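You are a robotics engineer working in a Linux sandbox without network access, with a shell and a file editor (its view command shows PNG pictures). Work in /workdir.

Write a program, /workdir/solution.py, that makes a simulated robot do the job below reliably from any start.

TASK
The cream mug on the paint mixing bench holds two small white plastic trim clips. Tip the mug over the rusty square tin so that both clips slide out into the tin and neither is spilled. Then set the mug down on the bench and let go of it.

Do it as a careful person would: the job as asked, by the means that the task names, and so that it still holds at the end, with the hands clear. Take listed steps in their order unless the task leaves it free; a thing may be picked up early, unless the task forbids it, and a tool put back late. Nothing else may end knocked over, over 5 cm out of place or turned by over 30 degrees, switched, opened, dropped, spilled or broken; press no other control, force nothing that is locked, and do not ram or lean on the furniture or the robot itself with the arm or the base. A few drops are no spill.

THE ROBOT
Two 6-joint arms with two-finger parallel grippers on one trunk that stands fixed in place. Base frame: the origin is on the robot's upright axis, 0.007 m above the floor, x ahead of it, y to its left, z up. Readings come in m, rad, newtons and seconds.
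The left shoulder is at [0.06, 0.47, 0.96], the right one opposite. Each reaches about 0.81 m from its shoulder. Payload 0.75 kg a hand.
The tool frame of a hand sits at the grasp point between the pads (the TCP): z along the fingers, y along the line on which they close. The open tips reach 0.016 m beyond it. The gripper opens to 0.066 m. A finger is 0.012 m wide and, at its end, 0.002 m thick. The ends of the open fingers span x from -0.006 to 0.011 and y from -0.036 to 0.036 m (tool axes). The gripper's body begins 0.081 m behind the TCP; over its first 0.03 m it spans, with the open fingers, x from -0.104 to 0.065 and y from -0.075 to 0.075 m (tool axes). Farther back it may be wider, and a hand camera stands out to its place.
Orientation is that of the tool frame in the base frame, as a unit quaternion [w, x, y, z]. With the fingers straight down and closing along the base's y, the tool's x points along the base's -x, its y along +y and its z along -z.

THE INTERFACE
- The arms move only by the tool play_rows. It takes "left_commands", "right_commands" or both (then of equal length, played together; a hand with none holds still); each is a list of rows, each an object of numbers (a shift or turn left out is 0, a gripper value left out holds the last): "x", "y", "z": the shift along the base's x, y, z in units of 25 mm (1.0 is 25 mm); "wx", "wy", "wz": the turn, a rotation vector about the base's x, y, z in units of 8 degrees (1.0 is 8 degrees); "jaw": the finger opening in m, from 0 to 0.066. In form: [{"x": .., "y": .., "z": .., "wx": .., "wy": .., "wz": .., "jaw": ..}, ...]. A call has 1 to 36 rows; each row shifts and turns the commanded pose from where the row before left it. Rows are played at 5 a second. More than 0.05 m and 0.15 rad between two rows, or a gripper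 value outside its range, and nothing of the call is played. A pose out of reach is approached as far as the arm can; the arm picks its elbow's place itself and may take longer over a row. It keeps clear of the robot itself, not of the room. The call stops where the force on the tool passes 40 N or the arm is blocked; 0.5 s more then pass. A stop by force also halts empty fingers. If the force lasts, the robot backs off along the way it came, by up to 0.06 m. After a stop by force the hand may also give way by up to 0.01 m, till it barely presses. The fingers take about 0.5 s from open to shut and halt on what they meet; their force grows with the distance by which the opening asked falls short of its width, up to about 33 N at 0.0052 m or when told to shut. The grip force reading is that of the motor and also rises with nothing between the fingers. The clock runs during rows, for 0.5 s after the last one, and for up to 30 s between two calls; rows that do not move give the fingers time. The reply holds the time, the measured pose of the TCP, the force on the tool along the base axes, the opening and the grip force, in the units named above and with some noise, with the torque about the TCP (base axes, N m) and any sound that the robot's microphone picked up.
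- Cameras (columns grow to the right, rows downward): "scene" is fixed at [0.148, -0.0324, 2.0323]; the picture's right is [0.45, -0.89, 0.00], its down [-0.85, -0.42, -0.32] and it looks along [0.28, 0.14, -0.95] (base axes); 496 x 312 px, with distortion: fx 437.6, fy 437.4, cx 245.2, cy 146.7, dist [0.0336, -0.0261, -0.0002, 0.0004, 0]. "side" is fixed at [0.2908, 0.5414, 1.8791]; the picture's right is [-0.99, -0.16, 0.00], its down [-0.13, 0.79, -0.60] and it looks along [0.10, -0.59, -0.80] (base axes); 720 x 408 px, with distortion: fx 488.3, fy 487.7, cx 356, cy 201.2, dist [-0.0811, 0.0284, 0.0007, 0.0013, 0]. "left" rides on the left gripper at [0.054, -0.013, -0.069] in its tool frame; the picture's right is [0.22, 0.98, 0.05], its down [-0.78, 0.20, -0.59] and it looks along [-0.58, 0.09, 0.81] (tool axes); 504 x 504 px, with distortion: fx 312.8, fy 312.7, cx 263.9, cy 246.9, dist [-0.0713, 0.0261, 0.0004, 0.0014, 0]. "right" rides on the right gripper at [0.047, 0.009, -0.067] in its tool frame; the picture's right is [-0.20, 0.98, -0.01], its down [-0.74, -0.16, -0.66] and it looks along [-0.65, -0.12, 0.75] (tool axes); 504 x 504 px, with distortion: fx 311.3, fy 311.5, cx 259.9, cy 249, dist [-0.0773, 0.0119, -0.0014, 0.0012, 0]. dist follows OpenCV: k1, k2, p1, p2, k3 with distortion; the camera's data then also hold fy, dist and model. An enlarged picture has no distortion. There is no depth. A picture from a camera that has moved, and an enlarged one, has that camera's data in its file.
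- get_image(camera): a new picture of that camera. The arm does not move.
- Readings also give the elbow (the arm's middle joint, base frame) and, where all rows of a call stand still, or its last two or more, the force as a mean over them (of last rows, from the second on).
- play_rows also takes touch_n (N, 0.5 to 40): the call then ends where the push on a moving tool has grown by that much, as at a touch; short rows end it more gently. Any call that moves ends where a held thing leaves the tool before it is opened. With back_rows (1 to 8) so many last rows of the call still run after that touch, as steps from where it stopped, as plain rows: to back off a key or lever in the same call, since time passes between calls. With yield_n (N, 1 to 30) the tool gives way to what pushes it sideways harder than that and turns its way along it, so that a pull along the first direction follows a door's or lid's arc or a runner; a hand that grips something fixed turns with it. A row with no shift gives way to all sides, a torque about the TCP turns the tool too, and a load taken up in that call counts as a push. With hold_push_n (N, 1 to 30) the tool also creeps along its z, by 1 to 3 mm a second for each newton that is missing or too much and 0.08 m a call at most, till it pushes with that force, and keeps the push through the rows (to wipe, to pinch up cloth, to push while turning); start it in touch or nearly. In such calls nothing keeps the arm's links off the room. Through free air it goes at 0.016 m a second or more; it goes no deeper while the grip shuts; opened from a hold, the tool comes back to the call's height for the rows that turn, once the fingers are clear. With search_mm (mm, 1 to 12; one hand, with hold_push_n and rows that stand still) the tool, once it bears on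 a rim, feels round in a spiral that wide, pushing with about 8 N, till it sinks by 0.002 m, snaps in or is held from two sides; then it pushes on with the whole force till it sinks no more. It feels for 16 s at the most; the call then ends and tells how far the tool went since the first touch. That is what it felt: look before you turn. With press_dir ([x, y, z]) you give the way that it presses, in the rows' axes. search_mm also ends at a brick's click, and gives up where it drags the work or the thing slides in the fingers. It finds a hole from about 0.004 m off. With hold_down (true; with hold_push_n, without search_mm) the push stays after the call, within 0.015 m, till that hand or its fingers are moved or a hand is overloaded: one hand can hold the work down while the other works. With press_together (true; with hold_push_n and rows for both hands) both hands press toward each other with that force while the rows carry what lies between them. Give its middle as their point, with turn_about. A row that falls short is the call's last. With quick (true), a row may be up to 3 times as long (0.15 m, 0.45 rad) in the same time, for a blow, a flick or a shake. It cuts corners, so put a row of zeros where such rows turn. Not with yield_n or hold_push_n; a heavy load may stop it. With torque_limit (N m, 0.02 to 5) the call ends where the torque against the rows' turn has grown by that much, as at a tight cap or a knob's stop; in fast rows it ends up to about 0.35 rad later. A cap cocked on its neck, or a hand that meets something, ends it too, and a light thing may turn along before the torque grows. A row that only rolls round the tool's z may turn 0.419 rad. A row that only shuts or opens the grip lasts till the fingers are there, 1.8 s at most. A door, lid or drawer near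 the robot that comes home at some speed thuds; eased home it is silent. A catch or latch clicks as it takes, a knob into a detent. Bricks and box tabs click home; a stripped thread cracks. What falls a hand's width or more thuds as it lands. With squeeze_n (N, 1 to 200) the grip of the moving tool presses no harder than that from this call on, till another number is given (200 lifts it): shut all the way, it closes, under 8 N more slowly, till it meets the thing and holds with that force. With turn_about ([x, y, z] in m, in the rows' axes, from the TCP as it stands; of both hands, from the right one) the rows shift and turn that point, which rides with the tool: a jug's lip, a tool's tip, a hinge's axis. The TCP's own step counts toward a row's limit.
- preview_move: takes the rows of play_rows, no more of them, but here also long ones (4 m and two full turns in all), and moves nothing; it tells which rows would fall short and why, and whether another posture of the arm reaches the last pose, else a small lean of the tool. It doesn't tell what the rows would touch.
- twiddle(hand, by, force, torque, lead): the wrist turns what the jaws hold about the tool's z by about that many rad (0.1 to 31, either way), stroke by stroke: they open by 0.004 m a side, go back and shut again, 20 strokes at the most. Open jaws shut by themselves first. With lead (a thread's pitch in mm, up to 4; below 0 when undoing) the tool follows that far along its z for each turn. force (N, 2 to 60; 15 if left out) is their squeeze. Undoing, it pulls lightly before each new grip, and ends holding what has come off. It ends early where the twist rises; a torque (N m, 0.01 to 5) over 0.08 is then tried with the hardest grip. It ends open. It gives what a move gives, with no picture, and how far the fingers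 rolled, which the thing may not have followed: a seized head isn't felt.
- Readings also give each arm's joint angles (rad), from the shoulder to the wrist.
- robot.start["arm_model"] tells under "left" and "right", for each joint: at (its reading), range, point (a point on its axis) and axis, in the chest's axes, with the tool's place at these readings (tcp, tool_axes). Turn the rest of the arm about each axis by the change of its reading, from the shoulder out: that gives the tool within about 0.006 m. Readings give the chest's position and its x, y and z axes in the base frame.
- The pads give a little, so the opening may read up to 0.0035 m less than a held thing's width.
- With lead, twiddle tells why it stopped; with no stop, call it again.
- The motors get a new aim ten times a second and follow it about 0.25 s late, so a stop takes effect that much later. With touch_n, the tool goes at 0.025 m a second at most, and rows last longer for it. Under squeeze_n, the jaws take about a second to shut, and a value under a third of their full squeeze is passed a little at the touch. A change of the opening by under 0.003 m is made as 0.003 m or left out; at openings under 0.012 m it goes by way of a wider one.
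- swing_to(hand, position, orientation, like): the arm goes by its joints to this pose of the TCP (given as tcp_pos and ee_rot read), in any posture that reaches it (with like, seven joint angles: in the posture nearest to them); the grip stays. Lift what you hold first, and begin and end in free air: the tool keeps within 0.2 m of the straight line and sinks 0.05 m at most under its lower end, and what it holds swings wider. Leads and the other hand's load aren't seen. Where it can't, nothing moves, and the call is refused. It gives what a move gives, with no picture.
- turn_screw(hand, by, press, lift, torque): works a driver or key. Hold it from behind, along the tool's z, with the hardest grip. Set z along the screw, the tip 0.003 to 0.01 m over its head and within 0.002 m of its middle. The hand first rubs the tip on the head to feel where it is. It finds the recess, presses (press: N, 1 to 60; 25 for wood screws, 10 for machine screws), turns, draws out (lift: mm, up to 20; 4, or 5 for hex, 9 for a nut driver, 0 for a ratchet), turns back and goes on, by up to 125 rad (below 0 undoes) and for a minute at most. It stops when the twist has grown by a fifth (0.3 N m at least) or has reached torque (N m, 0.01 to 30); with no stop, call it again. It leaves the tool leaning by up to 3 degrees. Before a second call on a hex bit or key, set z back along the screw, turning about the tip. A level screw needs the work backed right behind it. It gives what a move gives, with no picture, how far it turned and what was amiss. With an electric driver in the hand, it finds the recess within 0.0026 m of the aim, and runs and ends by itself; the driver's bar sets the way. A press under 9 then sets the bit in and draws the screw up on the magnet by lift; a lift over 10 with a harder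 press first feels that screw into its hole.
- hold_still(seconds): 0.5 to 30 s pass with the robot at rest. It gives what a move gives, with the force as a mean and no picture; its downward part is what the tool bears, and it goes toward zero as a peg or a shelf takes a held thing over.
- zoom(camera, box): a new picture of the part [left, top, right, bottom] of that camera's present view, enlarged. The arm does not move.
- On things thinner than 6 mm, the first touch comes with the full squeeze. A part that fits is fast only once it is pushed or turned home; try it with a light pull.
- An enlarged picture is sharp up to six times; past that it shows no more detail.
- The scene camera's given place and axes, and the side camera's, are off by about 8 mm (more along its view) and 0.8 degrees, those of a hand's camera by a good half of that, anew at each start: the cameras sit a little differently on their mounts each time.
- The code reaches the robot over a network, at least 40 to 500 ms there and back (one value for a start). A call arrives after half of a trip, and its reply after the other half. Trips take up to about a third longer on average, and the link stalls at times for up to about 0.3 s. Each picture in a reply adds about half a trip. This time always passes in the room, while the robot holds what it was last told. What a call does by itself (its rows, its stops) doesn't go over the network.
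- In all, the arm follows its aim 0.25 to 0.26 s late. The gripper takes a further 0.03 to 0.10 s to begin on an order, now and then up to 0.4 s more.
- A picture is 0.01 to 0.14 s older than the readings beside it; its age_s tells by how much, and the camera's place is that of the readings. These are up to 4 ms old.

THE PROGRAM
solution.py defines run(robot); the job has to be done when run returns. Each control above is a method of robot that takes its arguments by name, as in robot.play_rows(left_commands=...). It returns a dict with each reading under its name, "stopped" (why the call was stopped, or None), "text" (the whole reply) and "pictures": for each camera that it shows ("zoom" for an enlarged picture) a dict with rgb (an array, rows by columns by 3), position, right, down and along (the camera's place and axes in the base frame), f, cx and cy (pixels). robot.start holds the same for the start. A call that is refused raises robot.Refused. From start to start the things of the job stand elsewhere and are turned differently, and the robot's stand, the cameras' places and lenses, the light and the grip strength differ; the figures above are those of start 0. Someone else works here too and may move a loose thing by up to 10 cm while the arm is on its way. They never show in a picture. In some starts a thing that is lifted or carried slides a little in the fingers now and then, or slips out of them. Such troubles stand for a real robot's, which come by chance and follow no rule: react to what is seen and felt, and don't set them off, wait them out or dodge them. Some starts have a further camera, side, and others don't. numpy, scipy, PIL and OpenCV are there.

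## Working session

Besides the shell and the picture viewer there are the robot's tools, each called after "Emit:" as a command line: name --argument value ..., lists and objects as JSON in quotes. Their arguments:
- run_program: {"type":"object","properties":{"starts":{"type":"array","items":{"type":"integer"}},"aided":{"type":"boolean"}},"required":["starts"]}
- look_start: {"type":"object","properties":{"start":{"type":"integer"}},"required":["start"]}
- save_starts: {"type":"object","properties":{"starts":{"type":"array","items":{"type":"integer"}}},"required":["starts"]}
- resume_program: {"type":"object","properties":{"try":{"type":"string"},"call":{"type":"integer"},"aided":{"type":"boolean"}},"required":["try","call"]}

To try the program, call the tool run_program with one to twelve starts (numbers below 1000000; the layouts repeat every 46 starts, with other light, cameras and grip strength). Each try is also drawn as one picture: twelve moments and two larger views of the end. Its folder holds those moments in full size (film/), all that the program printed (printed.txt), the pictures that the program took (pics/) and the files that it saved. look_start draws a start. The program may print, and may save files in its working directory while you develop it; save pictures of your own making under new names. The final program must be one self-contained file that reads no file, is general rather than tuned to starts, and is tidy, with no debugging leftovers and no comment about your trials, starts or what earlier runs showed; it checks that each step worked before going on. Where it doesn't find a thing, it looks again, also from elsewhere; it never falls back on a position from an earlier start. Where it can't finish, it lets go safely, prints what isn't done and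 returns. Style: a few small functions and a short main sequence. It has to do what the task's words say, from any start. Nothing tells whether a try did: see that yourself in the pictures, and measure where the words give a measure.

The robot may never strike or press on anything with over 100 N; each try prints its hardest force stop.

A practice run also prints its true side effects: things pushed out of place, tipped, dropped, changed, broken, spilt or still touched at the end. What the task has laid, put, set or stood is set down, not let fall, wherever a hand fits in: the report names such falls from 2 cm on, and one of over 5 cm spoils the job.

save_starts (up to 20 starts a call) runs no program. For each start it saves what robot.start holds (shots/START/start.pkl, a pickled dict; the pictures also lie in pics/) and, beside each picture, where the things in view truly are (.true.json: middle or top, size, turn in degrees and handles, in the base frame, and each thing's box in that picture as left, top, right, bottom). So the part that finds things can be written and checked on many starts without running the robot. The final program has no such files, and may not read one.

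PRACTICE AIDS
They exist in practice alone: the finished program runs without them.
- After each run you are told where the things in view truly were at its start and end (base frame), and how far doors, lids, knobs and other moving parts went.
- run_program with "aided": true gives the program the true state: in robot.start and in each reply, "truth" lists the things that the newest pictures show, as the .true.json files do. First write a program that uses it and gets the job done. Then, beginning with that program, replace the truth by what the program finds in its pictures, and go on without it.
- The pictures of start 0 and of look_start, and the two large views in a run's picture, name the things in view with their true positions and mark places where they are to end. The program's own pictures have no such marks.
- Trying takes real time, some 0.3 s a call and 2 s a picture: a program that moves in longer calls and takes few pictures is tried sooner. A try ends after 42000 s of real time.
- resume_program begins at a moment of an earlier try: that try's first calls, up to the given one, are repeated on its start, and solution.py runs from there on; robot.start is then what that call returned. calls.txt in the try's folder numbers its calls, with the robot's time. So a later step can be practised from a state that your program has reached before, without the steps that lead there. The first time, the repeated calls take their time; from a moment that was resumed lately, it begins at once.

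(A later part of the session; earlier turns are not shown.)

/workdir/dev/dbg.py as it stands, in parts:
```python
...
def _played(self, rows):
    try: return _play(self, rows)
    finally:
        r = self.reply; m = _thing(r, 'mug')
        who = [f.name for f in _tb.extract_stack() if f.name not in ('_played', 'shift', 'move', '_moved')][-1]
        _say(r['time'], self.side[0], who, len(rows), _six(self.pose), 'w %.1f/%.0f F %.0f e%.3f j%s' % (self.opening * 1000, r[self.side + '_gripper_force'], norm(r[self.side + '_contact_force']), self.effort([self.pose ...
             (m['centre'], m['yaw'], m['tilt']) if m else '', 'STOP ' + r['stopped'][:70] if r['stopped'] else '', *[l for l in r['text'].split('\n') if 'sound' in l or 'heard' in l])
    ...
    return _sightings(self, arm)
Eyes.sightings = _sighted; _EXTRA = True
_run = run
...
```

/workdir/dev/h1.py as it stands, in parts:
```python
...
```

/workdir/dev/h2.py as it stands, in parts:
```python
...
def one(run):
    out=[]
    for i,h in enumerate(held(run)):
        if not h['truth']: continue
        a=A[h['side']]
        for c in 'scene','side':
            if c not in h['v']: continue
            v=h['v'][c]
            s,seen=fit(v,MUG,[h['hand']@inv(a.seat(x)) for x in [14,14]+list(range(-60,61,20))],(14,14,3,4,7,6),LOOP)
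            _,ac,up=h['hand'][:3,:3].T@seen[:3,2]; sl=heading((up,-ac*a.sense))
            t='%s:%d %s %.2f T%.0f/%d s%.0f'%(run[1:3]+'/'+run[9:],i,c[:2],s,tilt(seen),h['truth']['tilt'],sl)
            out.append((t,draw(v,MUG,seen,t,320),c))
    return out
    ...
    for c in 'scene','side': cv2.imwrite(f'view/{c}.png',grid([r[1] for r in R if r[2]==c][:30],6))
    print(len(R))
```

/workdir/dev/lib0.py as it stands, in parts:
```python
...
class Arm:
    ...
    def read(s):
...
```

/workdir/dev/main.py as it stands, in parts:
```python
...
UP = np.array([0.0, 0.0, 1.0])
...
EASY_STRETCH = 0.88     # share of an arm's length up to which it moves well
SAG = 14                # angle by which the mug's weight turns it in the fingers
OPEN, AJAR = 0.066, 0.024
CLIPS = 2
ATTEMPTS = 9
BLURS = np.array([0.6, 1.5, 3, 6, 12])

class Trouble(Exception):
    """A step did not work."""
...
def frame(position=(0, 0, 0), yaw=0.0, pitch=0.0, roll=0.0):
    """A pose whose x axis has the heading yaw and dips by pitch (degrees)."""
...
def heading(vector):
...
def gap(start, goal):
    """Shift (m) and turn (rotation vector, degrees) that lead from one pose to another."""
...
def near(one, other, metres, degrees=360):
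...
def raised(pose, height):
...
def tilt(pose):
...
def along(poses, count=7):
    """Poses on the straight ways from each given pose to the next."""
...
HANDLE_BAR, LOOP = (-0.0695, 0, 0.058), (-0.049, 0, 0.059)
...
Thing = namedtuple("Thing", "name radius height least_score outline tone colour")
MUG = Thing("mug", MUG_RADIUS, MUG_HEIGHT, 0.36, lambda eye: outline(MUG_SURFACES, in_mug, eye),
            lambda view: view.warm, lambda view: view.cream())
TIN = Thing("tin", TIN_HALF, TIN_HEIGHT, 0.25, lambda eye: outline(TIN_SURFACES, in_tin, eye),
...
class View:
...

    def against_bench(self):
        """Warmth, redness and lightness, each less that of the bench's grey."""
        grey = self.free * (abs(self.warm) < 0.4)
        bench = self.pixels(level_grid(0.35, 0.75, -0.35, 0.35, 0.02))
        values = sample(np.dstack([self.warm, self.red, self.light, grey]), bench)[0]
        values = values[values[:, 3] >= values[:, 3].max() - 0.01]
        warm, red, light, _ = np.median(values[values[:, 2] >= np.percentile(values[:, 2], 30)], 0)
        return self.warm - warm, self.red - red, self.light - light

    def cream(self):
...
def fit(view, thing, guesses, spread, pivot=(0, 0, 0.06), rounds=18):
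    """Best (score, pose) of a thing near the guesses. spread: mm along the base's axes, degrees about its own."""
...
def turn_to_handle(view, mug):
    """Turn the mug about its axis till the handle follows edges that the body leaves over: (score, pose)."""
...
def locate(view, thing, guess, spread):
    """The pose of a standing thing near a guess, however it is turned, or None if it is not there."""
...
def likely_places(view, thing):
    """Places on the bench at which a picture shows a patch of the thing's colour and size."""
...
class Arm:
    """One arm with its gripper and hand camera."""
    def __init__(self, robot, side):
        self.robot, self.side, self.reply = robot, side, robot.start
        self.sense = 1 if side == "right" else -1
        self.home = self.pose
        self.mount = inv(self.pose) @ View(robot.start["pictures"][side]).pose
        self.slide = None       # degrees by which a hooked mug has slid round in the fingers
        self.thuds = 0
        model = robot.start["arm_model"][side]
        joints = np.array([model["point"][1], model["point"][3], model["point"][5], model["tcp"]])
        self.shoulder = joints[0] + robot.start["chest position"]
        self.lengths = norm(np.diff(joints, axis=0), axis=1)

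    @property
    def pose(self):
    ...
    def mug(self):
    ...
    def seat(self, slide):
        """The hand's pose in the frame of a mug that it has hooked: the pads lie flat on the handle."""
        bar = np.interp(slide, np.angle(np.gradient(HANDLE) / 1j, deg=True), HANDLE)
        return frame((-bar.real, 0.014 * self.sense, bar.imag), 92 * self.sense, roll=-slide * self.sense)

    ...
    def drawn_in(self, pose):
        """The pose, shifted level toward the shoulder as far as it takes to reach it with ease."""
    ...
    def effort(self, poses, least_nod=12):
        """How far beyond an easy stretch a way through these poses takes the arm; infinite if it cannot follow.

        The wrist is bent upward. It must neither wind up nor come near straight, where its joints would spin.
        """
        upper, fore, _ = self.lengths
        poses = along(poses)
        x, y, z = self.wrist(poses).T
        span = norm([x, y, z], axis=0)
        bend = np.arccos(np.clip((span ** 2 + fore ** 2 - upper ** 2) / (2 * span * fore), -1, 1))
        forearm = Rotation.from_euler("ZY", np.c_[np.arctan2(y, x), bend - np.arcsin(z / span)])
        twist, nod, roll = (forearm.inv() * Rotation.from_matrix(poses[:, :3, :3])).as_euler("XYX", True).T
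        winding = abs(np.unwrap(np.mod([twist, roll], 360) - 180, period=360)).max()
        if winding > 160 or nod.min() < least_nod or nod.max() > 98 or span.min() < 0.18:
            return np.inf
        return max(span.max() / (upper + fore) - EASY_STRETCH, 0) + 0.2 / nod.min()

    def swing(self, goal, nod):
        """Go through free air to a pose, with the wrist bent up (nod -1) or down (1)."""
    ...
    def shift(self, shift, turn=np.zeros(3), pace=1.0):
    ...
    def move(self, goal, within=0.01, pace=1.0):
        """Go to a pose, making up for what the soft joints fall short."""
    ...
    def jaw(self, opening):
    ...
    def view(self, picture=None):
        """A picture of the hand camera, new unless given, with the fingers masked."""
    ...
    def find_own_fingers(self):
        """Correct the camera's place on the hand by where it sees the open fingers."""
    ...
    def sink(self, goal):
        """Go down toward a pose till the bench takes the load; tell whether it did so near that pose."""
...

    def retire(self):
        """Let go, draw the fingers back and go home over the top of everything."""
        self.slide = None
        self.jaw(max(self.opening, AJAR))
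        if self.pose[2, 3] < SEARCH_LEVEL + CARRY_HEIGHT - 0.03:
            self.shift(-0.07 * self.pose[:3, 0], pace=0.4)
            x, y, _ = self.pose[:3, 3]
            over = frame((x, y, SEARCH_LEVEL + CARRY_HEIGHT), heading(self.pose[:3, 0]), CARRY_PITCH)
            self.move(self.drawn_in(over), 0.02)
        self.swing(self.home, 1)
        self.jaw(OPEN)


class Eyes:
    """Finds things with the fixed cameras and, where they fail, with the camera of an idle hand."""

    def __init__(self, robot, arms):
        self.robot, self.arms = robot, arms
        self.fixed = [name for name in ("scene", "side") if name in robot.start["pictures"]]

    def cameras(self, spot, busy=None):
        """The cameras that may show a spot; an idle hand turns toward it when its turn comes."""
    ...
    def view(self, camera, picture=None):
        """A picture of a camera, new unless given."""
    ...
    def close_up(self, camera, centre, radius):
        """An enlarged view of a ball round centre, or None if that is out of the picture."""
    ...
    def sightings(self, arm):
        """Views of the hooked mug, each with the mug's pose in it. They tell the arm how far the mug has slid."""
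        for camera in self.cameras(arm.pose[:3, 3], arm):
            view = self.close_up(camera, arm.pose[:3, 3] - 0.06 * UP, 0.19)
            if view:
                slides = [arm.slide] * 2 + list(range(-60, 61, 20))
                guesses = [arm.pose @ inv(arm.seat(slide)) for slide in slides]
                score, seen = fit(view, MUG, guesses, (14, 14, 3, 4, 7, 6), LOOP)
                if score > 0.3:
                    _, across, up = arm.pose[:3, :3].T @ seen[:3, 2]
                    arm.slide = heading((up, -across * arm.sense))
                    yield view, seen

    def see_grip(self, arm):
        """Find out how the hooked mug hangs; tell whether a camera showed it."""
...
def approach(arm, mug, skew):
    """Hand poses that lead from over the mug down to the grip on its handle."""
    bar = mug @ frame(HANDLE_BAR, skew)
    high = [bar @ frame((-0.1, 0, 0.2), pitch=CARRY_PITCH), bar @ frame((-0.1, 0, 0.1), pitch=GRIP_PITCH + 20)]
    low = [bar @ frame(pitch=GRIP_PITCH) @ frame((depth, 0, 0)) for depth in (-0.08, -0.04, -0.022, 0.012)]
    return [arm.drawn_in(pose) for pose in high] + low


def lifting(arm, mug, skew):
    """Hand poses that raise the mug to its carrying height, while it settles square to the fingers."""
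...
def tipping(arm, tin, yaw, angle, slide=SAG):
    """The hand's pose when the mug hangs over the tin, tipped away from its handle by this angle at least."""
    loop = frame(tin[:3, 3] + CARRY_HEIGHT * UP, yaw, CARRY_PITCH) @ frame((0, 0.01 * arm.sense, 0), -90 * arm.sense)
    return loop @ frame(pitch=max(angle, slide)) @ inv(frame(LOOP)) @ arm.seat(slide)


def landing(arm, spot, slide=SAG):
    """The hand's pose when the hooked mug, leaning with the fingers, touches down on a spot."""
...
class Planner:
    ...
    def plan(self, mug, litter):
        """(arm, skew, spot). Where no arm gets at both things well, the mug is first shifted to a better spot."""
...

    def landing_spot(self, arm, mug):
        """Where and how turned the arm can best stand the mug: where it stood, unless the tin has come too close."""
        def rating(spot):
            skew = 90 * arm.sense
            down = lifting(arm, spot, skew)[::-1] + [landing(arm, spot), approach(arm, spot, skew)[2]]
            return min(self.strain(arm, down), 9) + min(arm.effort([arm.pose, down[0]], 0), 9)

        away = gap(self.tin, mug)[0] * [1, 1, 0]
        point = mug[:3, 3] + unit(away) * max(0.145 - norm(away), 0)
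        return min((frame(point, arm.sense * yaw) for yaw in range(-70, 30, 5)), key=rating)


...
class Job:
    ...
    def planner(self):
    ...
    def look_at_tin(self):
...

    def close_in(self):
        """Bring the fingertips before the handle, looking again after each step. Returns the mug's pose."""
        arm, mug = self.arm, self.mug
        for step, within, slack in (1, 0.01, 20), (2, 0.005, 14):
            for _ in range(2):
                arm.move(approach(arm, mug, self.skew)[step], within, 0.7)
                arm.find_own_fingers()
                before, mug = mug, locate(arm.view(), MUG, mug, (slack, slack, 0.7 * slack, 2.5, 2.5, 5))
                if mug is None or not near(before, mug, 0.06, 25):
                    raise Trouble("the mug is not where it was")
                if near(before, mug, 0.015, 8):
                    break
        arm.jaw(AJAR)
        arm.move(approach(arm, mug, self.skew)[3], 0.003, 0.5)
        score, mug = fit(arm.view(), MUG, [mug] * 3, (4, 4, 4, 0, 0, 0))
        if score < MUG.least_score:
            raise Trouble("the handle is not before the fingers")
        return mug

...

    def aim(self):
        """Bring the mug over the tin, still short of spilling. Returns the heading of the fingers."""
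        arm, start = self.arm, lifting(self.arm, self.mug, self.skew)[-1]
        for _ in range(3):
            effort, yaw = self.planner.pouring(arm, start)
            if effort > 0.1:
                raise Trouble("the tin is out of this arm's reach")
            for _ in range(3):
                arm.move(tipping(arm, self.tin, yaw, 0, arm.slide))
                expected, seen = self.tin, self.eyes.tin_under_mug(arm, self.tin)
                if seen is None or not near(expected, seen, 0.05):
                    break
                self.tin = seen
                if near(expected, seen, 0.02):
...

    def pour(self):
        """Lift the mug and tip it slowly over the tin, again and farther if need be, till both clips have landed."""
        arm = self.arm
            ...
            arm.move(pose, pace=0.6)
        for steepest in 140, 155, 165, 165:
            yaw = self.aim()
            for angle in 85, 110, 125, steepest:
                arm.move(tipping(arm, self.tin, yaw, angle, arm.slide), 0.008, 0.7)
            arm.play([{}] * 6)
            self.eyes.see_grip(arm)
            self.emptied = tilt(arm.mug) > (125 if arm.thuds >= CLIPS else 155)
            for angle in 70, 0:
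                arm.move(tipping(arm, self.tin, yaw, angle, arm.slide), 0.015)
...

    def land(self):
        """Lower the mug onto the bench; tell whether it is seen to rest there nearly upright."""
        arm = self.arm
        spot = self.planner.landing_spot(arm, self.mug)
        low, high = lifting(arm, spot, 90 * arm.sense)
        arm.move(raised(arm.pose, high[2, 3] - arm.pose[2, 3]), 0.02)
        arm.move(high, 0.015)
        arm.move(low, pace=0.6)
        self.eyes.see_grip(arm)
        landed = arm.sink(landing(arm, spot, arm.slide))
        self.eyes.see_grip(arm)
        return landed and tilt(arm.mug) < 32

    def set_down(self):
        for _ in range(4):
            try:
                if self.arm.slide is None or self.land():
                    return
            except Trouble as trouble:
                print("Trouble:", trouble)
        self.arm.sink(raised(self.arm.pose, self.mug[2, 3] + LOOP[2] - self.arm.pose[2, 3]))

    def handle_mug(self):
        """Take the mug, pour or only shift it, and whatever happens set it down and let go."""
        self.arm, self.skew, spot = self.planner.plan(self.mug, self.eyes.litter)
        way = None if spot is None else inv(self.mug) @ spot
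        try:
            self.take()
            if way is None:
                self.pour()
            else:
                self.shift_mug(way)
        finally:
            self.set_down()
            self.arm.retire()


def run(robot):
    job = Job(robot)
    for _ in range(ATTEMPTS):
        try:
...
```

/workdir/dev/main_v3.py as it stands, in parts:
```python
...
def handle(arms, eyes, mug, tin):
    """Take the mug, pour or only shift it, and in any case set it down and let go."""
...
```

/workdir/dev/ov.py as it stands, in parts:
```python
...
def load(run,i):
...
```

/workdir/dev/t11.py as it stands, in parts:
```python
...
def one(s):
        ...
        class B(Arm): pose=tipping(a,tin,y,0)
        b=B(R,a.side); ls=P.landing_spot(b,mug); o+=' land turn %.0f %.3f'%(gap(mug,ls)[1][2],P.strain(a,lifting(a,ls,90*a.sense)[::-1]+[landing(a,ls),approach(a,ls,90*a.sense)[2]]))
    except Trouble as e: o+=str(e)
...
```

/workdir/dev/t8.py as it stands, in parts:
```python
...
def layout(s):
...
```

```bash
cd /workdir && cp dev/main.py dev/main_v6.py && python3 - <<'E'
s=open('dev/main.py').read()
def rep(a,b,n=1):
    global s
    assert s.count(a)==n,(a,s.count(a))
    s=s.replace(a,b)
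rep("lambda view: view.warm, lambda view: view.cream())","lambda view: view.pale_warmth(), lambda view: view.cream())")
rep('''    def against_bench(self):''','''    def pale_warmth(self):
        return self.warm + self.light / 10 - 4 * np.maximum(self.red - np.median(self.red) - 0.13, 0)

    def against_bench(self):''')
rep('''        self.lengths = norm(np.diff(joints, axis=0), axis=1)
''','''        self.lengths = norm(np.diff(joints, axis=0), axis=1)
        self.ready = frame(self.shoulder, 30 * self.sense) @ frame((0.37, 0, 0.36), pitch=-30)
''')
rep("0.014 * self.sense, bar.imag","0.02 * self.sense, bar.imag")
a=s.index("    def retire(self):"); b=s.index("class Eyes:")
s=s[:a].rstrip()+"\n\n\n"+s[b:]
rep('''                slides = [arm.slide] * 2 + list(range(-60, 61, 20))
                guesses = [arm.pose @ inv(arm.seat(slide)) for slide in slides]
                score, seen = fit(view, MUG, guesses, (14, 14, 3, 4, 7, 6), LOOP)
''','''                guesses = [arm.pose @ inv(arm.seat(slide)) for slide in (arm.slide, SAG) * 3]
                score, seen = fit(view, MUG, guesses, (16, 16, 3, 2.5, 4.5, 6), LOOP)
''')
rep('''    """Hand poses that lead from over the mug down to the grip on its handle."""''','''    """Hand poses that lead over the mug and down to the grip on its handle."""''')
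rep("    return [arm.drawn_in(pose) for pose in high] + low","    return [arm.ready] + [arm.drawn_in(pose) for pose in high] + low")
rep('''BLURS = np.array''','''READY, HIGH, ABOVE, BEFORE, CLOSE, ENTERING, AT_HANDLE = range(7)     # stages of a hand's way to the mug
BLURS = np.array''')
rep('''frame((0, 0.01 * arm.sense, 0), -90 * arm.sense)
    return loop @ frame(pitch=max(angle, slide)) @ inv(frame(LOOP)) @ arm.seat(slide)''','''frame(yaw=-90 * arm.sense)
    ahead = np.interp(angle, (120, 165), (-0.01, 0.035))
    return loop @ frame((ahead, 0, 0), pitch=max(angle, slide)) @ inv(frame(LOOP)) @ arm.seat(slide)''')
rep('''    def landing_spot(self, arm, mug):''','''    def landing_spot(self, arm, mug, skew):''')
rep('''            skew = 90 * arm.sense
            down = lifting(arm, spot, skew)[::-1] + [landing(arm, spot), approach(arm, spot, skew)[2]]
            return min(self.strain(arm, down), 9) + min(arm.effort([arm.pose, down[0]], 0), 9)
''','''            down = lifting(arm, spot, square)[::-1] + [landing(arm, spot)] + approach(arm, spot, square)[::-1]
            turn = abs(gap(mug, spot)[1][2] + square - skew)
            return min(self.strain(arm, down), 9) + min(arm.effort([arm.pose, down[0]], 0), 9) + turn / 2000
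''')
rep('''        away = gap(self.tin, mug)[0] * [1, 1, 0]
''','''        square, away = 90 * arm.sense, gap(self.tin, mug)[0] * [1, 1, 0]
''')
a=s.index("    def close_in(self):"); b=s.index("    def aim(self):")
s=s[:a]+'''    def go(self, stage, within=0.01, pace=1.0):
        self.arm.move(approach(self.arm, self.mug, self.skew)[stage], within, pace)

    def close_in(self):
        """Bring the fingertips before the handle, looking again after each step."""
        arm = self.arm
        for stage, within, slack in (ABOVE, 0.01, 20), (BEFORE, 0.005, 14):
            for _ in range(2):
                self.go(stage, within, 0.7)
                arm.find_own_fingers()
                expected, seen = self.mug, locate(arm.view(), MUG, self.mug, (slack, slack, 0.7 * slack, 2.5, 2.5, 5))
                if seen is None or not near(expected, seen, 0.06, 25):
                    raise Trouble("the mug is not where it was")
                self.mug = seen
                if near(expected, seen, 0.015, 8):
                    break
        arm.jaw(AJAR)
        self.go(CLOSE, 0.003, 0.5)
        score, seen = fit(arm.view(), MUG, [self.mug] * 3, (4, 4, 4, 0, 0, 0))
        if score < MUG.least_score:
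            raise Trouble("the handle is not before the fingers")
        self.mug = seen

    def take(self):
        """Go down to the handle, unless the tin has been put in the way, and grip it."""
        arm, first, way = self.arm, self.mug, approach(self.arm, self.mug, self.skew)
        self.go(HIGH, 0.02)
        self.go(ABOVE)
        strain = self.planner.strain(arm, way)
        self.look_at_tin()
        if self.planner.strain(arm, way) > strain + 0.15:
            raise Trouble("the tin is in the way")
        self.close_in()
        for stage in ENTERING, AT_HANDLE:
            self.go(stage, 0.002, 0.3)
        self.tin = frame(gap(first, self.mug)[0]) @ self.tin
        self.mug = frame((self.mug @ frame(HANDLE_BAR))[:3, 3], heading(self.mug[:3, 0])) @ inv(frame(HANDLE_BAR))
        arm.jaw(0)
        if not 0.004 < arm.opening < 0.015:
            raise Trouble("the fingers have missed the handle")

    def shift_mug(self, way):
        """Guide the pinched mug along, just clear of the bench. way: its goal in its own frame."""
        seat, count = inv(self.mug) @ self.arm.pose, 2 + int(norm(way[:3, 3]) / 0.025)
        for self.mug in along([self.mug, self.mug @ way], count):
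            self.arm.move(raised(self.mug @ seat, 0.012), 0.006, 0.4)
        self.arm.move(raised(self.mug @ seat, 0.002), 0.012, 0.4)

'''+s[b:]
rep("for steepest in 140, 155, 165, 165:","for steepest in 150, 165, 165:")
rep("for angle in 85, 110, 125, steepest:","for angle in 85, 105, 120, 135, steepest:")
rep('''            self.eyes.see_grip(arm)
            self.emptied = tilt(arm.mug) > (125 if arm.thuds >= CLIPS else 155)
''','''            self.emptied = arm.thuds >= CLIPS or self.eyes.see_grip(arm) and tilt(arm.mug) > 157
''')
a=s.index("    def land(self):"); b=s.index("def run(robot):")
s=s[:a]+'''    def land(self):
        """Lower the hooked mug onto the bench; tell whether it has come to rest there."""
        arm = self.arm
        self.mug, self.skew = self.planner.landing_spot(arm, self.mug, self.skew), 90 * arm.sense
        low, high = lifting(arm, self.mug, self.skew)
        arm.move(raised(arm.pose, high[2, 3] - arm.pose[2, 3]), 0.02)
        arm.move(high, 0.015)
        arm.move(low, pace=0.6)
        self.eyes.see_grip(arm)
        return arm.sink(landing(arm, self.mug, arm.slide))

    def let_go(self):
        """Follow the handle as the mug rights itself, then draw back; tell whether the fingers have come free."""
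        arm = self.arm
        arm.slide = None
        for stage, opening in (AT_HANDLE, AJAR), (ENTERING, 0.034), (BEFORE, 0.05):
            arm.jaw(opening)
            self.go(stage, 0.006, 0.4)
        arm.jaw(0)
        arm.slide = SAG if arm.opening > 0.003 else None
        return arm.slide is None

    def stage(self):
        return np.argmin([norm(gap(self.arm.pose, pose)[0]) for pose in approach(self.arm, self.mug, self.skew)])

    def set_down(self):
        """Stand the mug on the bench, if the hand has it, and free the fingers."""
        for _ in range(4):
            try:
                standing = self.arm.slide is None or self.land()
                if standing and (self.stage() < ENTERING or self.let_go()):
                    return
            except Trouble as trouble:
                print("Trouble:", trouble)
        self.arm.sink(raised(self.arm.pose, self.mug[2, 3] + LOOP[2] - self.arm.pose[2, 3]))
        self.let_go()

    def retire(self):
        """Go home the way that the hand came."""
        for stage in reversed(range(self.stage())):
            self.go(stage, 0.02)
        self.arm.swing(self.arm.home, 1)
        self.arm.jaw(OPEN)

    def handle_mug(self):
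        """Take the mug, pour or only shift it, and whatever happens set it down and let go."""
        self.arm, self.skew, spot = self.planner.plan(self.mug, self.eyes.litter)
        way = None if spot is None else inv(self.mug) @ spot
        self.arm.swing(self.arm.ready, -1)
        try:
            self.take()
            if way is None:
                self.pour()
            else:
                self.shift_mug(way)
        finally:
            self.set_down()
            self.retire()


'''+s[b:]
open('dev/main.py','w').write(s)
t=open('dev/t11.py').read()
t=t.replace("P.landing_spot(b,mug)","P.landing_spot(b,mug,sk)").replace("approach(a,ls,90*a.sense)[2]])","]+approach(a,ls,90*a.sense)[::-1])")
open('dev/t11.py','w').write(t)
t=open('dev/h2.py').read()
t=t.replace("[14,14]+list(range(-60,61,20))],(14,14,3,4,7,6)","[14]*6],(16,16,3,2.5,4.5,6)").replace("print(len(R))","print(' | '.join(r[0] for r in R))")
open('dev/h2.py','w').write(t)
E
cat > dev/t17.py <<'E'
"""detection on saved starts with fake zoom"""
import sys; sys.path.insert(0,'dev')
from t8 import *
import main
from multiprocessing import Pool
def one(s):
    L=layout(s)
    class Rb:
        start=pickle.load(open(f'shots/{s}/start.pkl','rb'))
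        def get_image(camera): return Rb.start
        def zoom(camera,box):
            p=dict(Rb.start['pictures'][camera]); k=312/(box[3]-box[1]); K=np.array([[p['f'],0,p['cx']],[0,p['fy'],p['cy']],[0,0,1]])
            N=np.array([[p['f']*k,0,(p['cx']-box[0])*k],[0,p['f']*k,(p['cy']-box[1])*k],[0,0,1]])
            p['rgb']=cv2.remap(np.asarray(p['rgb']),*cv2.initUndistortRectifyMap(K,np.array(p.pop('dist')),None,N,(312,312),cv2.CV_32FC1),cv2.INTER_CUBIC)
            p.update(f=N[0,0],fy=N[0,0],cx=N[0,2],cy=N[1,2]); return {'pictures':{'zoom':p}}
    E=Eyes(Rb,{}); o='%3d'%s
    for c in E.fixed:
        w=E.view(c); o+=' |'
        for spot in likely_places(w,MUG):
            _,r=fit(w,MUG,[frame(spot,y) for y in(0,120,240)],(18,18,4,0,0,20),rounds=8); v=E.close_up(c,r[:3,3]+.047*UP,.119)
            if not v: continue
            s1,p=fit(v,MUG,[r@frame(yaw=y) for y in(0,0,-30,30)],(5,5,4,0,0,10)); h,p=turn_to_handle(v,p); s2,p=fit(v,MUG,[p],(2,2,2,0,0,2))
            ok=L and norm(gap(p,L[0])[0])<.06
            o+=' %s%.2f/%.2f%s'%('T' if ok else 'f' if L else '?',s2,h,'(%d)'%gap(p,L[0])[1][2] if ok else '')
    return o
if __name__=='__main__':
    for o in Pool(2).map(one,sorted(int(x.split('/')[1]) for x in glob.glob('shots/*'))): print(o)
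E
python3 dev/h2.py; python3 dev/t17.py; python3 dev/t11.py
```

```text
16/12:0 sc 0.53 T13/14 s10 | 16/12:0 si 0.44 T13/14 s7 | 16/12:1 sc 0.43 T139/140 s9 | 16/12:1 si 0.58 T140/140 s10 | 16/12:2 sc 0.52 T12/14 s8 | 16/12:2 si 0.49 T12/14 s6 | 16/14:0 sc 0.32 T24/28 s23 | 16/14:0 si 0.44 T17/28 s19 | 16/14:1 sc 0.30 T143/144 s28 | 16/14:1 si 0.28 T134/144 s18 | 16/14:2 sc 0.43 T23/29 s18 | 16/14:2 si 0.41 T22/29 s21 | 16/15:0 sc 0.46 T17/16 s15 | 16/15:0 si 0.47 T16/16 s14 | 16/15:1 sc 0.53 T142/141 s17 | 16/15:1 si 0.46 T142/141 s17 | 16/15:2 sc 0.48 T19/19 s18 | 16/15:2 si 0.61 T18/19 s12 | 16/16:0 sc 0.47 T19/21 s19 | 16/16:0 si 0.31 T18/21 s15 | 16/16:1 sc 0.37 T11/15 s8 | 16/16:1 si 0.36 T14/15 s9 | 16/16:2 sc 0.41 T14/14 s8 | 16/16:2 si 0.41 T13/14 s9 | 16/16:3 sc 0.33 T144/141 s13 | 16/16:3 si 0.54 T142/141 s11 | 16/16:4 sc 0.49 T18/19 s17 | 16/16:4 si 0.39 T17/19 s16 | 17/0:0 sc 0.47 T5/10 s5 | 17/0:0 si 0.44 T16/10 s15 | 17/0:1 sc 0.60 T165/164 s10 | 17/0:1 si 0.53 T165/164 s9 | 17/0:2 sc 0.49 T9/10 s1 | 17/0:2 si 0.42 T14/10 s13 | 17/0:3 sc 0.41 T24/27 s9 | 17/0:3 si 0.40 T25/27 s10 | 17/12:0 sc 0.56 T15/16 s10 | 17/12:0 si 0.37 T16/16 s10 | 17/12:1 sc 0.55 T18/18 s10 | 17/12:1 si 0.37 T18/18 s10 | 17/12:2 sc 0.50 T142/141 s13 | 17/12:2 si 0.60 T142/141 s13 | 17/12:3 sc 0.42 T13/17 s14 | 17/12:3 si 0.39 T13/17 s13 | 17/12:4 sc 0.45 T20/19 s19 | 17/12:4 si 0.43 T18/19 s13 | 17/17:0 sc 0.50 T11/11 s14 | 17/17:0 si 0.46 T10/11 s13 | 17/17:1 sc 0.38 T135/135 s13 | 17/17:1 si 0.38 T130/135 s7 | 17/17:2 sc 0.46 T13/14 s14 | 17/17:2 si 0.39 T13/14 s12 | 17/17:3 sc 0.50 T14/25 s10 | 17/17:3 si 0.34 T22/25 s13
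  0 | T0.58/0.67(0) f0.32/0.18 | T0.52/0.78(0) f0.15/0.37
  1 | T0.46/0.63(-1) f0.28/0.18 | T0.54/0.71(1) f0.30/0.41
  2 | T0.54/0.61(3) f0.30/0.06 | T0.44/0.73(-2) f0.18/0.31
  3 | T0.60/0.61(0) f0.27/0.16 | T0.56/0.89(2) f0.20/0.27
  4 | ?0.51/0.82 ?0.27/0.40 | ?0.54/0.70 ?0.36/0.04
  5 | T0.55/0.48(0) f0.24/0.26 | T0.46/0.56(0) f0.26/0.28
  6 | T0.44/0.32(3) f0.27/0.11 | T0.52/0.65(0) f0.28/0.37
  7 | T0.49/0.57(1) f0.21/0.19 | T0.46/0.67(0) f0.17/0.44
  8 | T0.50/0.66(-4) f0.19/0.31 | T0.51/0.40(0) f0.27/0.33
  9 | T0.54/0.61(2) f0.15/0.42 | T0.72/0.86(0) f0.14/0.26
 10 | T0.65/0.52(0) f0.29/0.14 | T0.58/0.71(0) f0.22/0.57
 11 | T0.57/0.83(1) f0.29/0.39 | T0.67/0.75(0) f0.30/0.28
 12 | T0.45/0.65(0) f0.23/0.36 | T0.57/0.67(-1) f0.20/0.31
 13 | T0.44/0.66(4) f0.20/0.47 | T0.45/0.69(0) T0.44/0.67(0)
 14 | T0.45/0.56(2) f0.14/0.47 | T0.51/0.58(-1) f0.17/0.43
 15 | T0.63/0.81(0) f0.29/0.43 | T0.54/0.72(0) f0.10/0.26
 16 | T0.48/0.52(-1) f0.13/0.24 | T0.44/0.73(2) f0.18/0.39
 17 | T0.54/0.67(0) f0.15/0.23 | T0.49/0.79(1) f0.07/0.13
 18 | T0.47/0.96(1) f0.28/0.24 | T0.54/0.83(0) f0.24/0.48
 19 | T0.50/0.94(2) f0.15/0.29 | T0.59/0.69(1) f0.07/0.23
 46 | T0.49/0.29(-1) f0.21/0.27 | T0.55/0.84(0) f0.12/0.37
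 47 | T0.49/0.65(2) f0.27/0.37 | T0.58/0.70(0) f0.28/0.35
 48 | T0.50/0.59(0) f0.16/0.30 | T0.55/0.76(2) f0.18/0.30
 49 | T0.64/0.80(0) f0.27/0.32 | T0.61/0.90(1) f0.18/0.39
 50 | ?0.49/0.80 ?0.23/0.62 | ?0.53/0.55 ?0.30/0.50
 51 | T0.56/0.82(0) f0.28/0.32 | T0.45/0.47(0) f0.25/0.17
 52 | T0.58/0.65(0) f0.13/0.32 | T0.60/0.69(0) f0.27/0.32
 53 | T0.51/0.76(1) f0.23/0.27 | T0.46/0.72(0) f0.26/0.40
 54 | T0.54/0.54(-3) f0.30/0.04 | T0.43/0.71(-3) T0.43/0.71(-1)
 55 | T0.44/0.47(-1) f0.31/0.15 | T0.50/0.68(1) f0.29/0.42
460056 | T0.56/0.63(-1) f0.15/0.17 | T0.39/0.89(-2) T0.17/0.29(-163)
460057 | f0.18/0.31 f0.31/0.56 | T0.62/0.69(0) T0.62/0.73(0)
460058 | T0.44/0.40(-2) f0.23/0.47 | T0.54/0.71(-1) f0.22/0.43
460059 | T0.53/0.65(0) f0.16/0.26 | T0.45/0.69(0) f0.23/0.43
460060 | T0.52/0.57(0) f0.29/0.18 | T0.51/0.62(0) f0.14/0.36
920061 | T0.65/0.80(0) f0.14/0.22 | T0.51/0.75(0) f0.31/0.45
920062 | T0.49/0.38(-1) f0.18/0.39 | T0.52/0.77(1) f0.21/0.39
920063 | T0.42/0.45(-2) f0.26/0.08 | T0.52/0.75(0) f0.19/0.37
920064 | T0.58/0.57(0) f0.29/0.33 | T0.52/0.67(0) f0.15/0.25
920065 | T0.36/0.68(1) f0.23/0.70 | T0.51/0.84(0) f0.13/0.14
 0 r 0.161  76| l 1.027 -76| right skew 0 0.018 spot [-0.06  0.01] turn 45 lit 0.000 tin 0.154 then left -69 0.011 pour 0.005 off 16 land turn 21 0.006 2.3s
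 1 r 0.016  62| l inf -62| right skew 62 pour 0.007 off -24 land turn -26 0.006 0.3s
 2 r inf  62| l 0.089 -62| left skew -12 0.013 spot [0. 0.] turn 15 lit 0.000 tin 0.338 then left -69 0.015 pour 0.006 off 0 land turn 20 0.019 0.6s
 3[[0.69, -0.24]] r 0.298  62| l 1.375 -90| right skew 0 0.025 spot [-0.06 -0.02] turn 0 lit 0.000 tin 0.162 then right 69 0.052 pour 0.046 off 0 land turn -22 0.006 10.2s

 5 r 0.017  76| l 1.065 -83| right skew 76 pour 0.006 off -32 land turn -13 0.008 0.3s
 6 r 0.191  62| l 0.693 -83| right skew 0 0.007 spot [-0.06  0.03] turn 30 lit 0.000 tin 0.247 then left -69 0.020 pour 0.010 off 0 land turn 23 0.076 3.4s
 7 r 0.012  69| l 0.548 -83| right skew 69 pour 0.007 off -32 land turn -19 0.006 0.4s
 8 r 0.252  69| l 0.454 -62| right skew 0 0.006 spot [-0.03  0.  ] turn 15 lit 0.000 tin 0.236 then left -76 0.023 pour 0.008 off 0 land turn 9 0.072 0.8s
 9 r 0.020  76| l 1.002 -69| right skew 76 pour 0.008 off -16 land turn -9 0.007 0.3s
10 r 0.016  69| l 0.986 -90| right skew 69 pour 0.010 off -8 land turn -3 0.006 0.4s
11 r 0.014  69| l 0.441 -76| right skew 69 pour 0.007 off -24 land turn -18 0.007 0.4s
12 r 0.289  69| l 0.017 -69| left skew -69 pour 0.007 off 0 land turn 20 0.057 0.4s
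13 r inf  62| l 0.413 -62| right skew 12 0.012 spot [-0.06  0.  ] turn -0 lit 0.000 tin 0.205 then left -69 0.014 pour 0.007 off 24 land turn 21 0.008 2.6s
14 r 0.014  69| l 0.698 -69| right skew 69 pour 0.008 off -16 land turn -17 0.006 0.4s
15[[0.66, -0.25]] r 1.108  76| l 0.302 -76| right skew 0 0.010 spot [-0.1   0.07] turn -15 lit 0.000 tin 0.261 then left -62 0.022 pour 0.008 off 0 land turn 25 0.079 9.9s
16 r 0.090  69| l 1.084 -76| right skew 69 pour 0.082 off -8 land turn -6 0.007 7.2s
17 r 0.034  69| l 0.588 -90| right skew 69 pour 0.028 off 0 land turn -20 0.006 0.4s
18 r 0.013  69| l 1.106 -83| right skew 69 pour 0.007 off -24 land turn -21 0.006 0.4s
19 r 0.208  76| l 0.995 -62| right skew 12 0.013 spot [-0.06 -0.02] turn 30 lit 0.000 tin 0.168 then left -62 0.017 pour 0.006 off 8 land turn 31 0.007 3.2s
```

```bash
cd /workdir && python3 - <<'E'
s=open('dev/main.py').read()
def rep(a,b,n=1):
    global s
    assert s.count(a)==n,(a,s.count(a))
    s=s.replace(a,b)
rep("MUG_HEIGHT, 0.36,","MUG_HEIGHT, 0.38,")
rep("if score > 0.3:\n                    _, across","if score > 0.28:\n                    _, across")
rep("return max(span.max() / (upper + fore) - EASY_STRETCH, 0) + 0.2 / nod.min()","return np.interp(span.max() / (upper + fore), (EASY_STRETCH, 0.925, 0.99, 1), (0, 0.045, 0.3, 9)) + 0.2 / nod.min()")
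rep("if effort > 0.1:","if effort > 0.2:")
open('dev/main.py','w').write(s)
t=open('dev/dbg.py').read()
t=t.replace("('_played', 'shift', 'move', '_moved')","('_played', 'shift', 'move', '_moved', 'go')").replace("_EXTRA = True","_EXTRA = False")
open('dev/dbg.py','w').write(t)
E
python3 dev/t11.py | grep -E "^( 3|16|17)"; cat dev/main.py dev/dbg.py > solution.py
```

```text
 3[[0.69, -0.24]] r 0.319  62| l 2.721 -90| right skew 0 0.025 spot [-0.06 -0.02] turn 0 lit 0.000 tin 0.162 then right 69 0.052 pour 0.046 off 0 land turn -22 0.006 10.5s
16 r 0.152  69| l 1.804 -62| right skew 69 pour 0.143 off -8 land turn -6 0.007 8.8s
17 r 0.034  69| l 0.588 -90| right skew 69 pour 0.028 off 0 land turn -20 0.006 0.4s
```

Emit:
run_program --starts '[0,9,12,16]' --aided true

```text
start 0: the program ran to its end; ended at 47 s after 72 calls; force stops 0; side effects: none; picture: runs/018_start0/film.png
truly, at the start (base frame, m): mug middle [0.481, 0.006, 0.92], turned 174.0 degrees; rusty brush tin middle [0.477, 0.16, 0.935], turned -106.0 degrees; trim clip middle [0.511, 0.002, 0.889], turned -96.0 degrees; masking tape roll middle [0.334, 0.512, 0.885], turned -90.0 degrees; spray gun cup middle [0.332, 0.666, 0.93], turned -104.0 degrees; masking tape roll middle [0.395, 0.32, 0.885], turned -140.0 degrees; spray gun cup middle [0.471, 0.661, 0.93], turned -105.0 degrees; gun washer start button middle [0.572, 0.698, 0.943], slid to -0.0 (shut 0.0, open 0.004); engine enamel tin middle [0.346, 0.811, 0.922], turned -105.0 degrees; mixing cup middle [0.6, -0.283, 0.928], turned -92.0 degrees; stirring stick middle [0.33, -0.148, 0.877], turned -86.0 degrees; mixing bench middle drawer middle [0.421, 0.503, 0.733], slid to 0.0268 (shut 0.0, open 0.336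)
truly, at the end (base frame, m): mug middle [0.481, 0.006, 0.92], turned 174.0 degrees; rusty brush tin middle [0.477, 0.16, 0.935], turned -106.0 degrees; trim clip middle [0.486, 0.005, 0.889], turned -96.0 degrees; trim clip middle [0.511, 0.002, 0.889], turned -96.0 degrees; masking tape roll middle [0.334, 0.512, 0.885], turned -90.0 degrees; spray gun cup middle [0.332, 0.666, 0.93], turned -104.0 degrees; masking tape roll middle [0.395, 0.32, 0.885], turned -140.0 degrees; spray gun cup middle [0.471, 0.661, 0.93], turned -105.0 degrees; gun washer start button middle [0.572, 0.698, 0.943], slid to -0.0 (shut 0.0, open 0.004); engine enamel tin middle [0.346, 0.811, 0.922], turned -105.0 degrees; mixing cup middle [0.6, -0.283, 0.928], turned -92.0 degrees; stirring stick middle [0.33, -0.148, 0.877], turned -86.0 degrees; mixing bench middle drawer middle [0.421, 0.503, 0.733], slid to 0.0268 (shut 0.0, open 0.336)
truly, parts that move: gun washer start button slides from 0 (shut) to 4 (open) mm: -0 at the start, -0 to -0 on the way, -0 at the end; mixing bench middle drawer slides from 0 (shut) to 336 (open) mm: 26.8 at the start, 26.8 to 26.8 on the way, 26.8 at the end
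Trouble: it found no way there; nothing moved
Trouble: it found no way there; nothing moved
Trouble: it found no way there; nothing moved
Trouble: it found no way there; nothing moved
Trouble: it found no way there; nothing moved
Trouble: it found no way there; nothing moved
Trouble: it found no way there; nothing moved
Trouble: it found no way there; nothing moved
Trouble: it found no way there; nothing moved
Not done: the clips are not in the tin.

start 9: the program ran to its end; ended at 23 s after 54 calls; force stops 0; side effects: none; picture: runs/018_start9/film.png
truly, at the start (base frame, m): mug middle [0.455, -0.114, 0.936], turned 164.0 degrees; rusty brush tin middle [0.46, 0.053, 0.951], turned -110.0 degrees; trim clip middle [0.459, -0.115, 0.904], turned -106.0 degrees; trim clip middle [0.484, -0.122, 0.904], turned -106.0 degrees; masking tape roll middle [0.333, 0.462, 0.901], turned -91.0 degrees; spray gun cup middle [0.334, 0.617, 0.946], turned -105.0 degrees; masking tape roll middle [0.331, 0.292, 0.901], turned -103.0 degrees; spray gun cup middle [0.473, 0.609, 0.946], turned -106.0 degrees; stirring stick middle [0.345, -0.25, 0.892], turned -94.0 degrees; engine enamel tin middle [0.351, 0.761, 0.937], turned -107.0 degrees; gun washer start button middle [0.575, 0.643, 0.958], slid to -0.0 (shut 0.0, open 0.004); mixing cup middle [0.602, -0.327, 0.944], turned -131.0 degrees; mixing bench middle drawer middle [0.446, 0.45, 0.749], slid to 0.0 (shut 0.0, open 0.336)
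truly, at the end (base frame, m): mug middle [0.455, -0.114, 0.936], turned 164.0 degrees; rusty brush tin middle [0.46, 0.053, 0.951], turned -110.0 degrees; trim clip middle [0.459, -0.115, 0.904], turned -106.0 degrees; trim clip middle [0.484, -0.122, 0.904], turned -106.0 degrees; masking tape roll middle [0.333, 0.462, 0.901], turned -91.0 degrees; spray gun cup middle [0.334, 0.617, 0.946], turned -105.0 degrees; masking tape roll middle [0.331, 0.292, 0.901], turned -103.0 degrees; spray gun cup middle [0.473, 0.609, 0.946], turned -106.0 degrees; stirring stick middle [0.345, -0.25, 0.892], turned -94.0 degrees; engine enamel tin middle [0.351, 0.761, 0.937], turned -107.0 degrees; gun washer start button middle [0.575, 0.643, 0.958], slid to -0.0 (shut 0.0, open 0.004); mixing cup middle [0.602, -0.327, 0.944], turned -131.0 degrees; mixing bench middle drawer middle [0.446, 0.45, 0.749], slid to 0.0 (shut 0.0, open 0.336)
truly, parts that move: gun washer start button slides from 0 (shut) to 4 (open) mm: -0 at the start, -0 to -0 on the way, -0 at the end; mixing bench middle drawer slides from 0 (shut) to 336 (open) mm: 0 at the start, 0 to 0 on the way, 0 at the end
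Trouble: it found no way there; nothing moved
Trouble: it found no way there; nothing moved
Trouble: it found no way there; nothing moved
Trouble: it found no way there; nothing moved
Trouble: it found no way there; nothing moved
Trouble: it found no way there; nothing moved
Trouble: it found no way there; nothing moved
Trouble: it found no way there; nothing moved
Trouble: it found no way there; nothing moved
Not done: the clips are not in the tin.

start 12: the program ran to its end; ended at 34 s after 54 calls; force stops 0; side effects: none; picture: runs/018_start12/film.png
truly, at the start (base frame, m): mug middle [0.468, -0.112, 0.928], turned 175.0 degrees; rusty brush tin middle [0.563, 0.181, 0.943], turned 93.0 degrees; masking tape roll middle [0.364, 0.532, 0.933], turned 106.0 degrees; masking tape roll middle [0.405, 0.342, 0.933], turned -55.0 degrees; spray gun cup middle [0.351, 0.685, 0.938], turned -100.0 degrees; spray gun cup middle [0.49, 0.691, 0.938], turned -101.0 degrees; stirring stick middle [0.432, -0.254, 0.884], turned -57.0 degrees; engine enamel tin middle [0.355, 0.831, 0.929], turned -101.0 degrees; gun washer start button middle [0.588, 0.735, 0.95], slid to -0.0 (shut 0.0, open 0.004)
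truly, at the end (base frame, m): mug middle [0.468, -0.112, 0.928], turned 175.0 degrees; rusty brush tin middle [0.563, 0.181, 0.943], turned 93.0 degrees; masking tape roll middle [0.364, 0.532, 0.933], turned 106.0 degrees; masking tape roll middle [0.405, 0.342, 0.933], turned -55.0 degrees; spray gun cup middle [0.351, 0.685, 0.938], turned -100.0 degrees; spray gun cup middle [0.49, 0.691, 0.938], turned -101.0 degrees; stirring stick middle [0.432, -0.254, 0.884], turned -57.0 degrees; engine enamel tin middle [0.355, 0.831, 0.929], turned -101.0 degrees; gun washer start button middle [0.588, 0.735, 0.95], slid to -0.0 (shut 0.0, open 0.004)
truly, parts that move: gun washer start button slides from 0 (shut) to 4 (open) mm: -0 at the start, -0 to -0 on the way, -0 at the end
Trouble: it found no way there; nothing moved
Trouble: it found no way there; nothing moved
Trouble: it found no way there; nothing moved
Trouble: it found no way there; nothing moved
Trouble: it found no way there; nothing moved
Trouble: it found no way there; nothing moved
Trouble: it found no way there; nothing moved
Trouble: it found no way there; nothing moved
Trouble: it found no way there; nothing moved
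Not done: the clips are not in the tin.

start 16: the program ran to its end; ended at 124 s after 72 calls; force stops 0; side effects: none; picture: runs/018_start16/film.png
truly, at the start (base frame, m): mug middle [0.593, -0.093, 0.934], turned 166.0 degrees; rusty brush tin middle [0.545, 0.06, 0.949], turned 165.0 degrees; trim clip middle [0.597, -0.094, 0.902], turned -104.0 degrees; trim clip middle [0.623, -0.1, 0.902], turned -104.0 degrees; masking tape roll middle [0.406, 0.516, 0.94], turned -77.0 degrees; masking tape roll middle [0.411, 0.345, 0.94], turned -11.0 degrees; spray gun cup middle [0.401, 0.67, 0.944], turned -103.0 degrees; spray gun cup middle [0.541, 0.668, 0.944], turned -104.0 degrees; stirring stick middle [0.523, -0.284, 0.891], turned -62.0 degrees; engine enamel tin middle [0.413, 0.815, 0.936], turned -104.0 degrees
truly, at the end (base frame, m): mug middle [0.593, -0.093, 0.934], turned 166.0 degrees; rusty brush tin middle [0.545, 0.06, 0.949], turned 165.0 degrees; trim clip middle [0.597, -0.094, 0.902], turned -104.0 degrees; trim clip middle [0.623, -0.1, 0.902], turned -104.0 degrees; masking tape roll middle [0.406, 0.516, 0.94], turned -77.0 degrees; masking tape roll middle [0.411, 0.345, 0.94], turned -11.0 degrees; spray gun cup middle [0.401, 0.67, 0.944], turned -103.0 degrees; spray gun cup middle [0.541, 0.668, 0.944], turned -104.0 degrees; stirring stick middle [0.523, -0.284, 0.891], turned -62.0 degrees; engine enamel tin middle [0.413, 0.815, 0.936], turned -104.0 degrees
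Trouble: it found no way there; nothing moved
Trouble: it found no way there; nothing moved
Trouble: it found no way there; nothing moved
Trouble: it found no way there; nothing moved
Trouble: it found no way there; nothing moved
Trouble: it found no way there; nothing moved
Trouble: it found no way there; nothing moved
Trouble: it found no way there; nothing moved
Trouble: it found no way there; nothing moved
Not done: the clips are not in the tin.
```

```bash
cd /workdir && python3 dev/g.py 018; for s in 0 9 12 16; do echo $s; grep -B2 -A1 -h "let_go" runs/018_start$s/log.txt | cut -c1-140; done
```

```text
018_start0  
     Trouble: it found no way there; nothing moved / Trouble: it found no way there; nothing moved / Trouble: it found no way there; nothing moved / Trouble: it found no way there; nothing moved / Trouble: it found no way there; nothing moved / Trouble: it found no way there; nothing moved / Trouble: it found no way there; nothing moved / Trouble: it found no way there; nothing moved / Trouble: it foun
018_start12  
     Trouble: it found no way there; nothing moved / Trouble: it found no way there; nothing moved / Trouble: it found no way there; nothing moved / Trouble: it found no way there; nothing moved / Trouble: it found no way there; nothing moved / Trouble: it found no way there; nothing moved / Trouble: it found no way there; nothing moved / Trouble: it found no way there; nothing moved / Trouble: it foun
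018_start16  
     Trouble: it found no way there; nothing moved / Trouble: it found no way there; nothing moved / Trouble: it found no way there; nothing moved / Trouble: it found no way there; nothing moved / Trouble: it found no way there; nothing moved / Trouble: it found no way there; nothing moved / Trouble: it found no way there; nothing moved / Trouble: it found no way there; nothing moved / Trouble: it foun
018_start9  
     Trouble: it found no way there; nothing moved / Trouble: it found no way there; nothing moved / Trouble: it found no way there; nothing moved / Trouble: it found no way there; nothing moved / Trouble: it found no way there; nothing moved / Trouble: it found no way there; nothing moved / Trouble: it found no way there; nothing moved / Trouble: it found no way there; nothing moved / Trouble: it foun
0
9
12
16
```

```bash
cd /workdir && cat > dev/exp7.py <<'E'


def run(robot):
    np.set_printoptions(precision=0, suppress=True)
    a = Arm(robot, "right")
    def J(): return np.degrees(a.reply["right_joint angles"])
    for yaw, r, z, p in (30, .37, .36, -30), (0, .37, .36, -30), (30, .37, .30, -20), (30, .42, .30, -10), (30, .42, .22, -5), (0, .42, .22, -5), (45, .42, .18, -5), (30, .36, .22, -15), (30, .48, .26, -20), (30, .42, .42, -30):
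        goal = frame(a.shoulder, yaw) @ frame((r, 0, z), pitch=p); t = a.reply["time"]; o = str((yaw, r, z, p))
        try:
            a.swing(goal, -1); o += " ok %s %.1f" % (J(), a.reply["time"] - t); t = a.reply["time"]
            for k in range(3):
                try:
                    a.swing(a.home, 1); o += " back %s %.1f" % (J(), a.reply["time"] - t); break
                except robot.Refused as e: o += " back refused"
        except robot.Refused as e: o += " refused"
        print(o)
    # flip by rows in the arm's plane
    W = frame(a.home[:3, 3] + 0.2 * UP)
    for dip in 60, 30, 0, -30, -55:
        a.shift(*gap(a.pose, W @ frame(pitch=dip) @ frame((0.2, 0, 0)))); print(dip, J(), a.reply["time"])
    a.move(a.ready); print(J())
    for dip in -55, 0, 30, 60, 90:
        a.shift(*gap(a.pose, W @ frame(pitch=dip) @ frame((0.2, 0, 0)))); print(dip, J(), a.reply["time"])
E
cat dev/main.py dev/exp7.py > solution.py
```

```text
(no output)
```

Emit:
run_program --starts '[4]' --aided true

```text
start 4: the program ran to its end; ended at 50 s after 24 calls; force stops 0; side effects: none; picture: runs/019_start4/film.png
truly, at the start (base frame, m): 
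truly, at the end (base frame, m): 
(30, 0.37, 0.36, -30) refused
(0, 0.37, 0.36, -30) refused
(30, 0.37, 0.3, -20) refused
(30, 0.42, 0.3, -10) refused
(30, 0.42, 0.22, -5) ok [ 30. -22.   0. 132.   0. -23.  -0.] 5.1 back [  0. -19.   0.  92.   0. 108.  -0.] 3.7
(0, 0.42, 0.22, -5) ok [  0. -22.   0. 132.   1. -23.  -1.] 3.6 back [  0. -19.   0.  92.   0. 109.  -0.] 3.7
(45, 0.42, 0.18, -5) ok [ 45. -20.   0. 137.   0. -32.   0.] 3.9 back [  0. -19.   0.  92.  -0. 108.  -0.] 3.8
(30, 0.36, 0.22, -15) refused
(30, 0.48, 0.26, -20) refused
(30, 0.42, 0.42, -30) refused
60 [ -1. -19.   0.  90.   0.  79.  -1.] 27.1
30 [  0. -19.   0.  91.  -0.  48.  -0.] 29.1
0 [  0. -19.   0.  92.  -1.  18.   1.] 31.1
-30 [  0. -19.   0.  91.   1. -11.  -1.] 33.0
-55 [  0. -19.   0.  90.   0. -36.  -1.] 34.7
[ 31. -30.   0. 126.   1. -36.  -1.]
-55 [ -1. -20.   0.  91.  -1. -37.   2.] 41.5
0 [ -1. -20.   0.  92.   1.  18.  -1.] 44.0
30 [ -0. -20.   0.  91.   0.  49.  -0.] 45.9
60 [ -0. -19.   0.  90.   0.  79.  -0.] 47.8
90 [  1. -19.   0.  91.  -0. 108.   1.] 49.7
```

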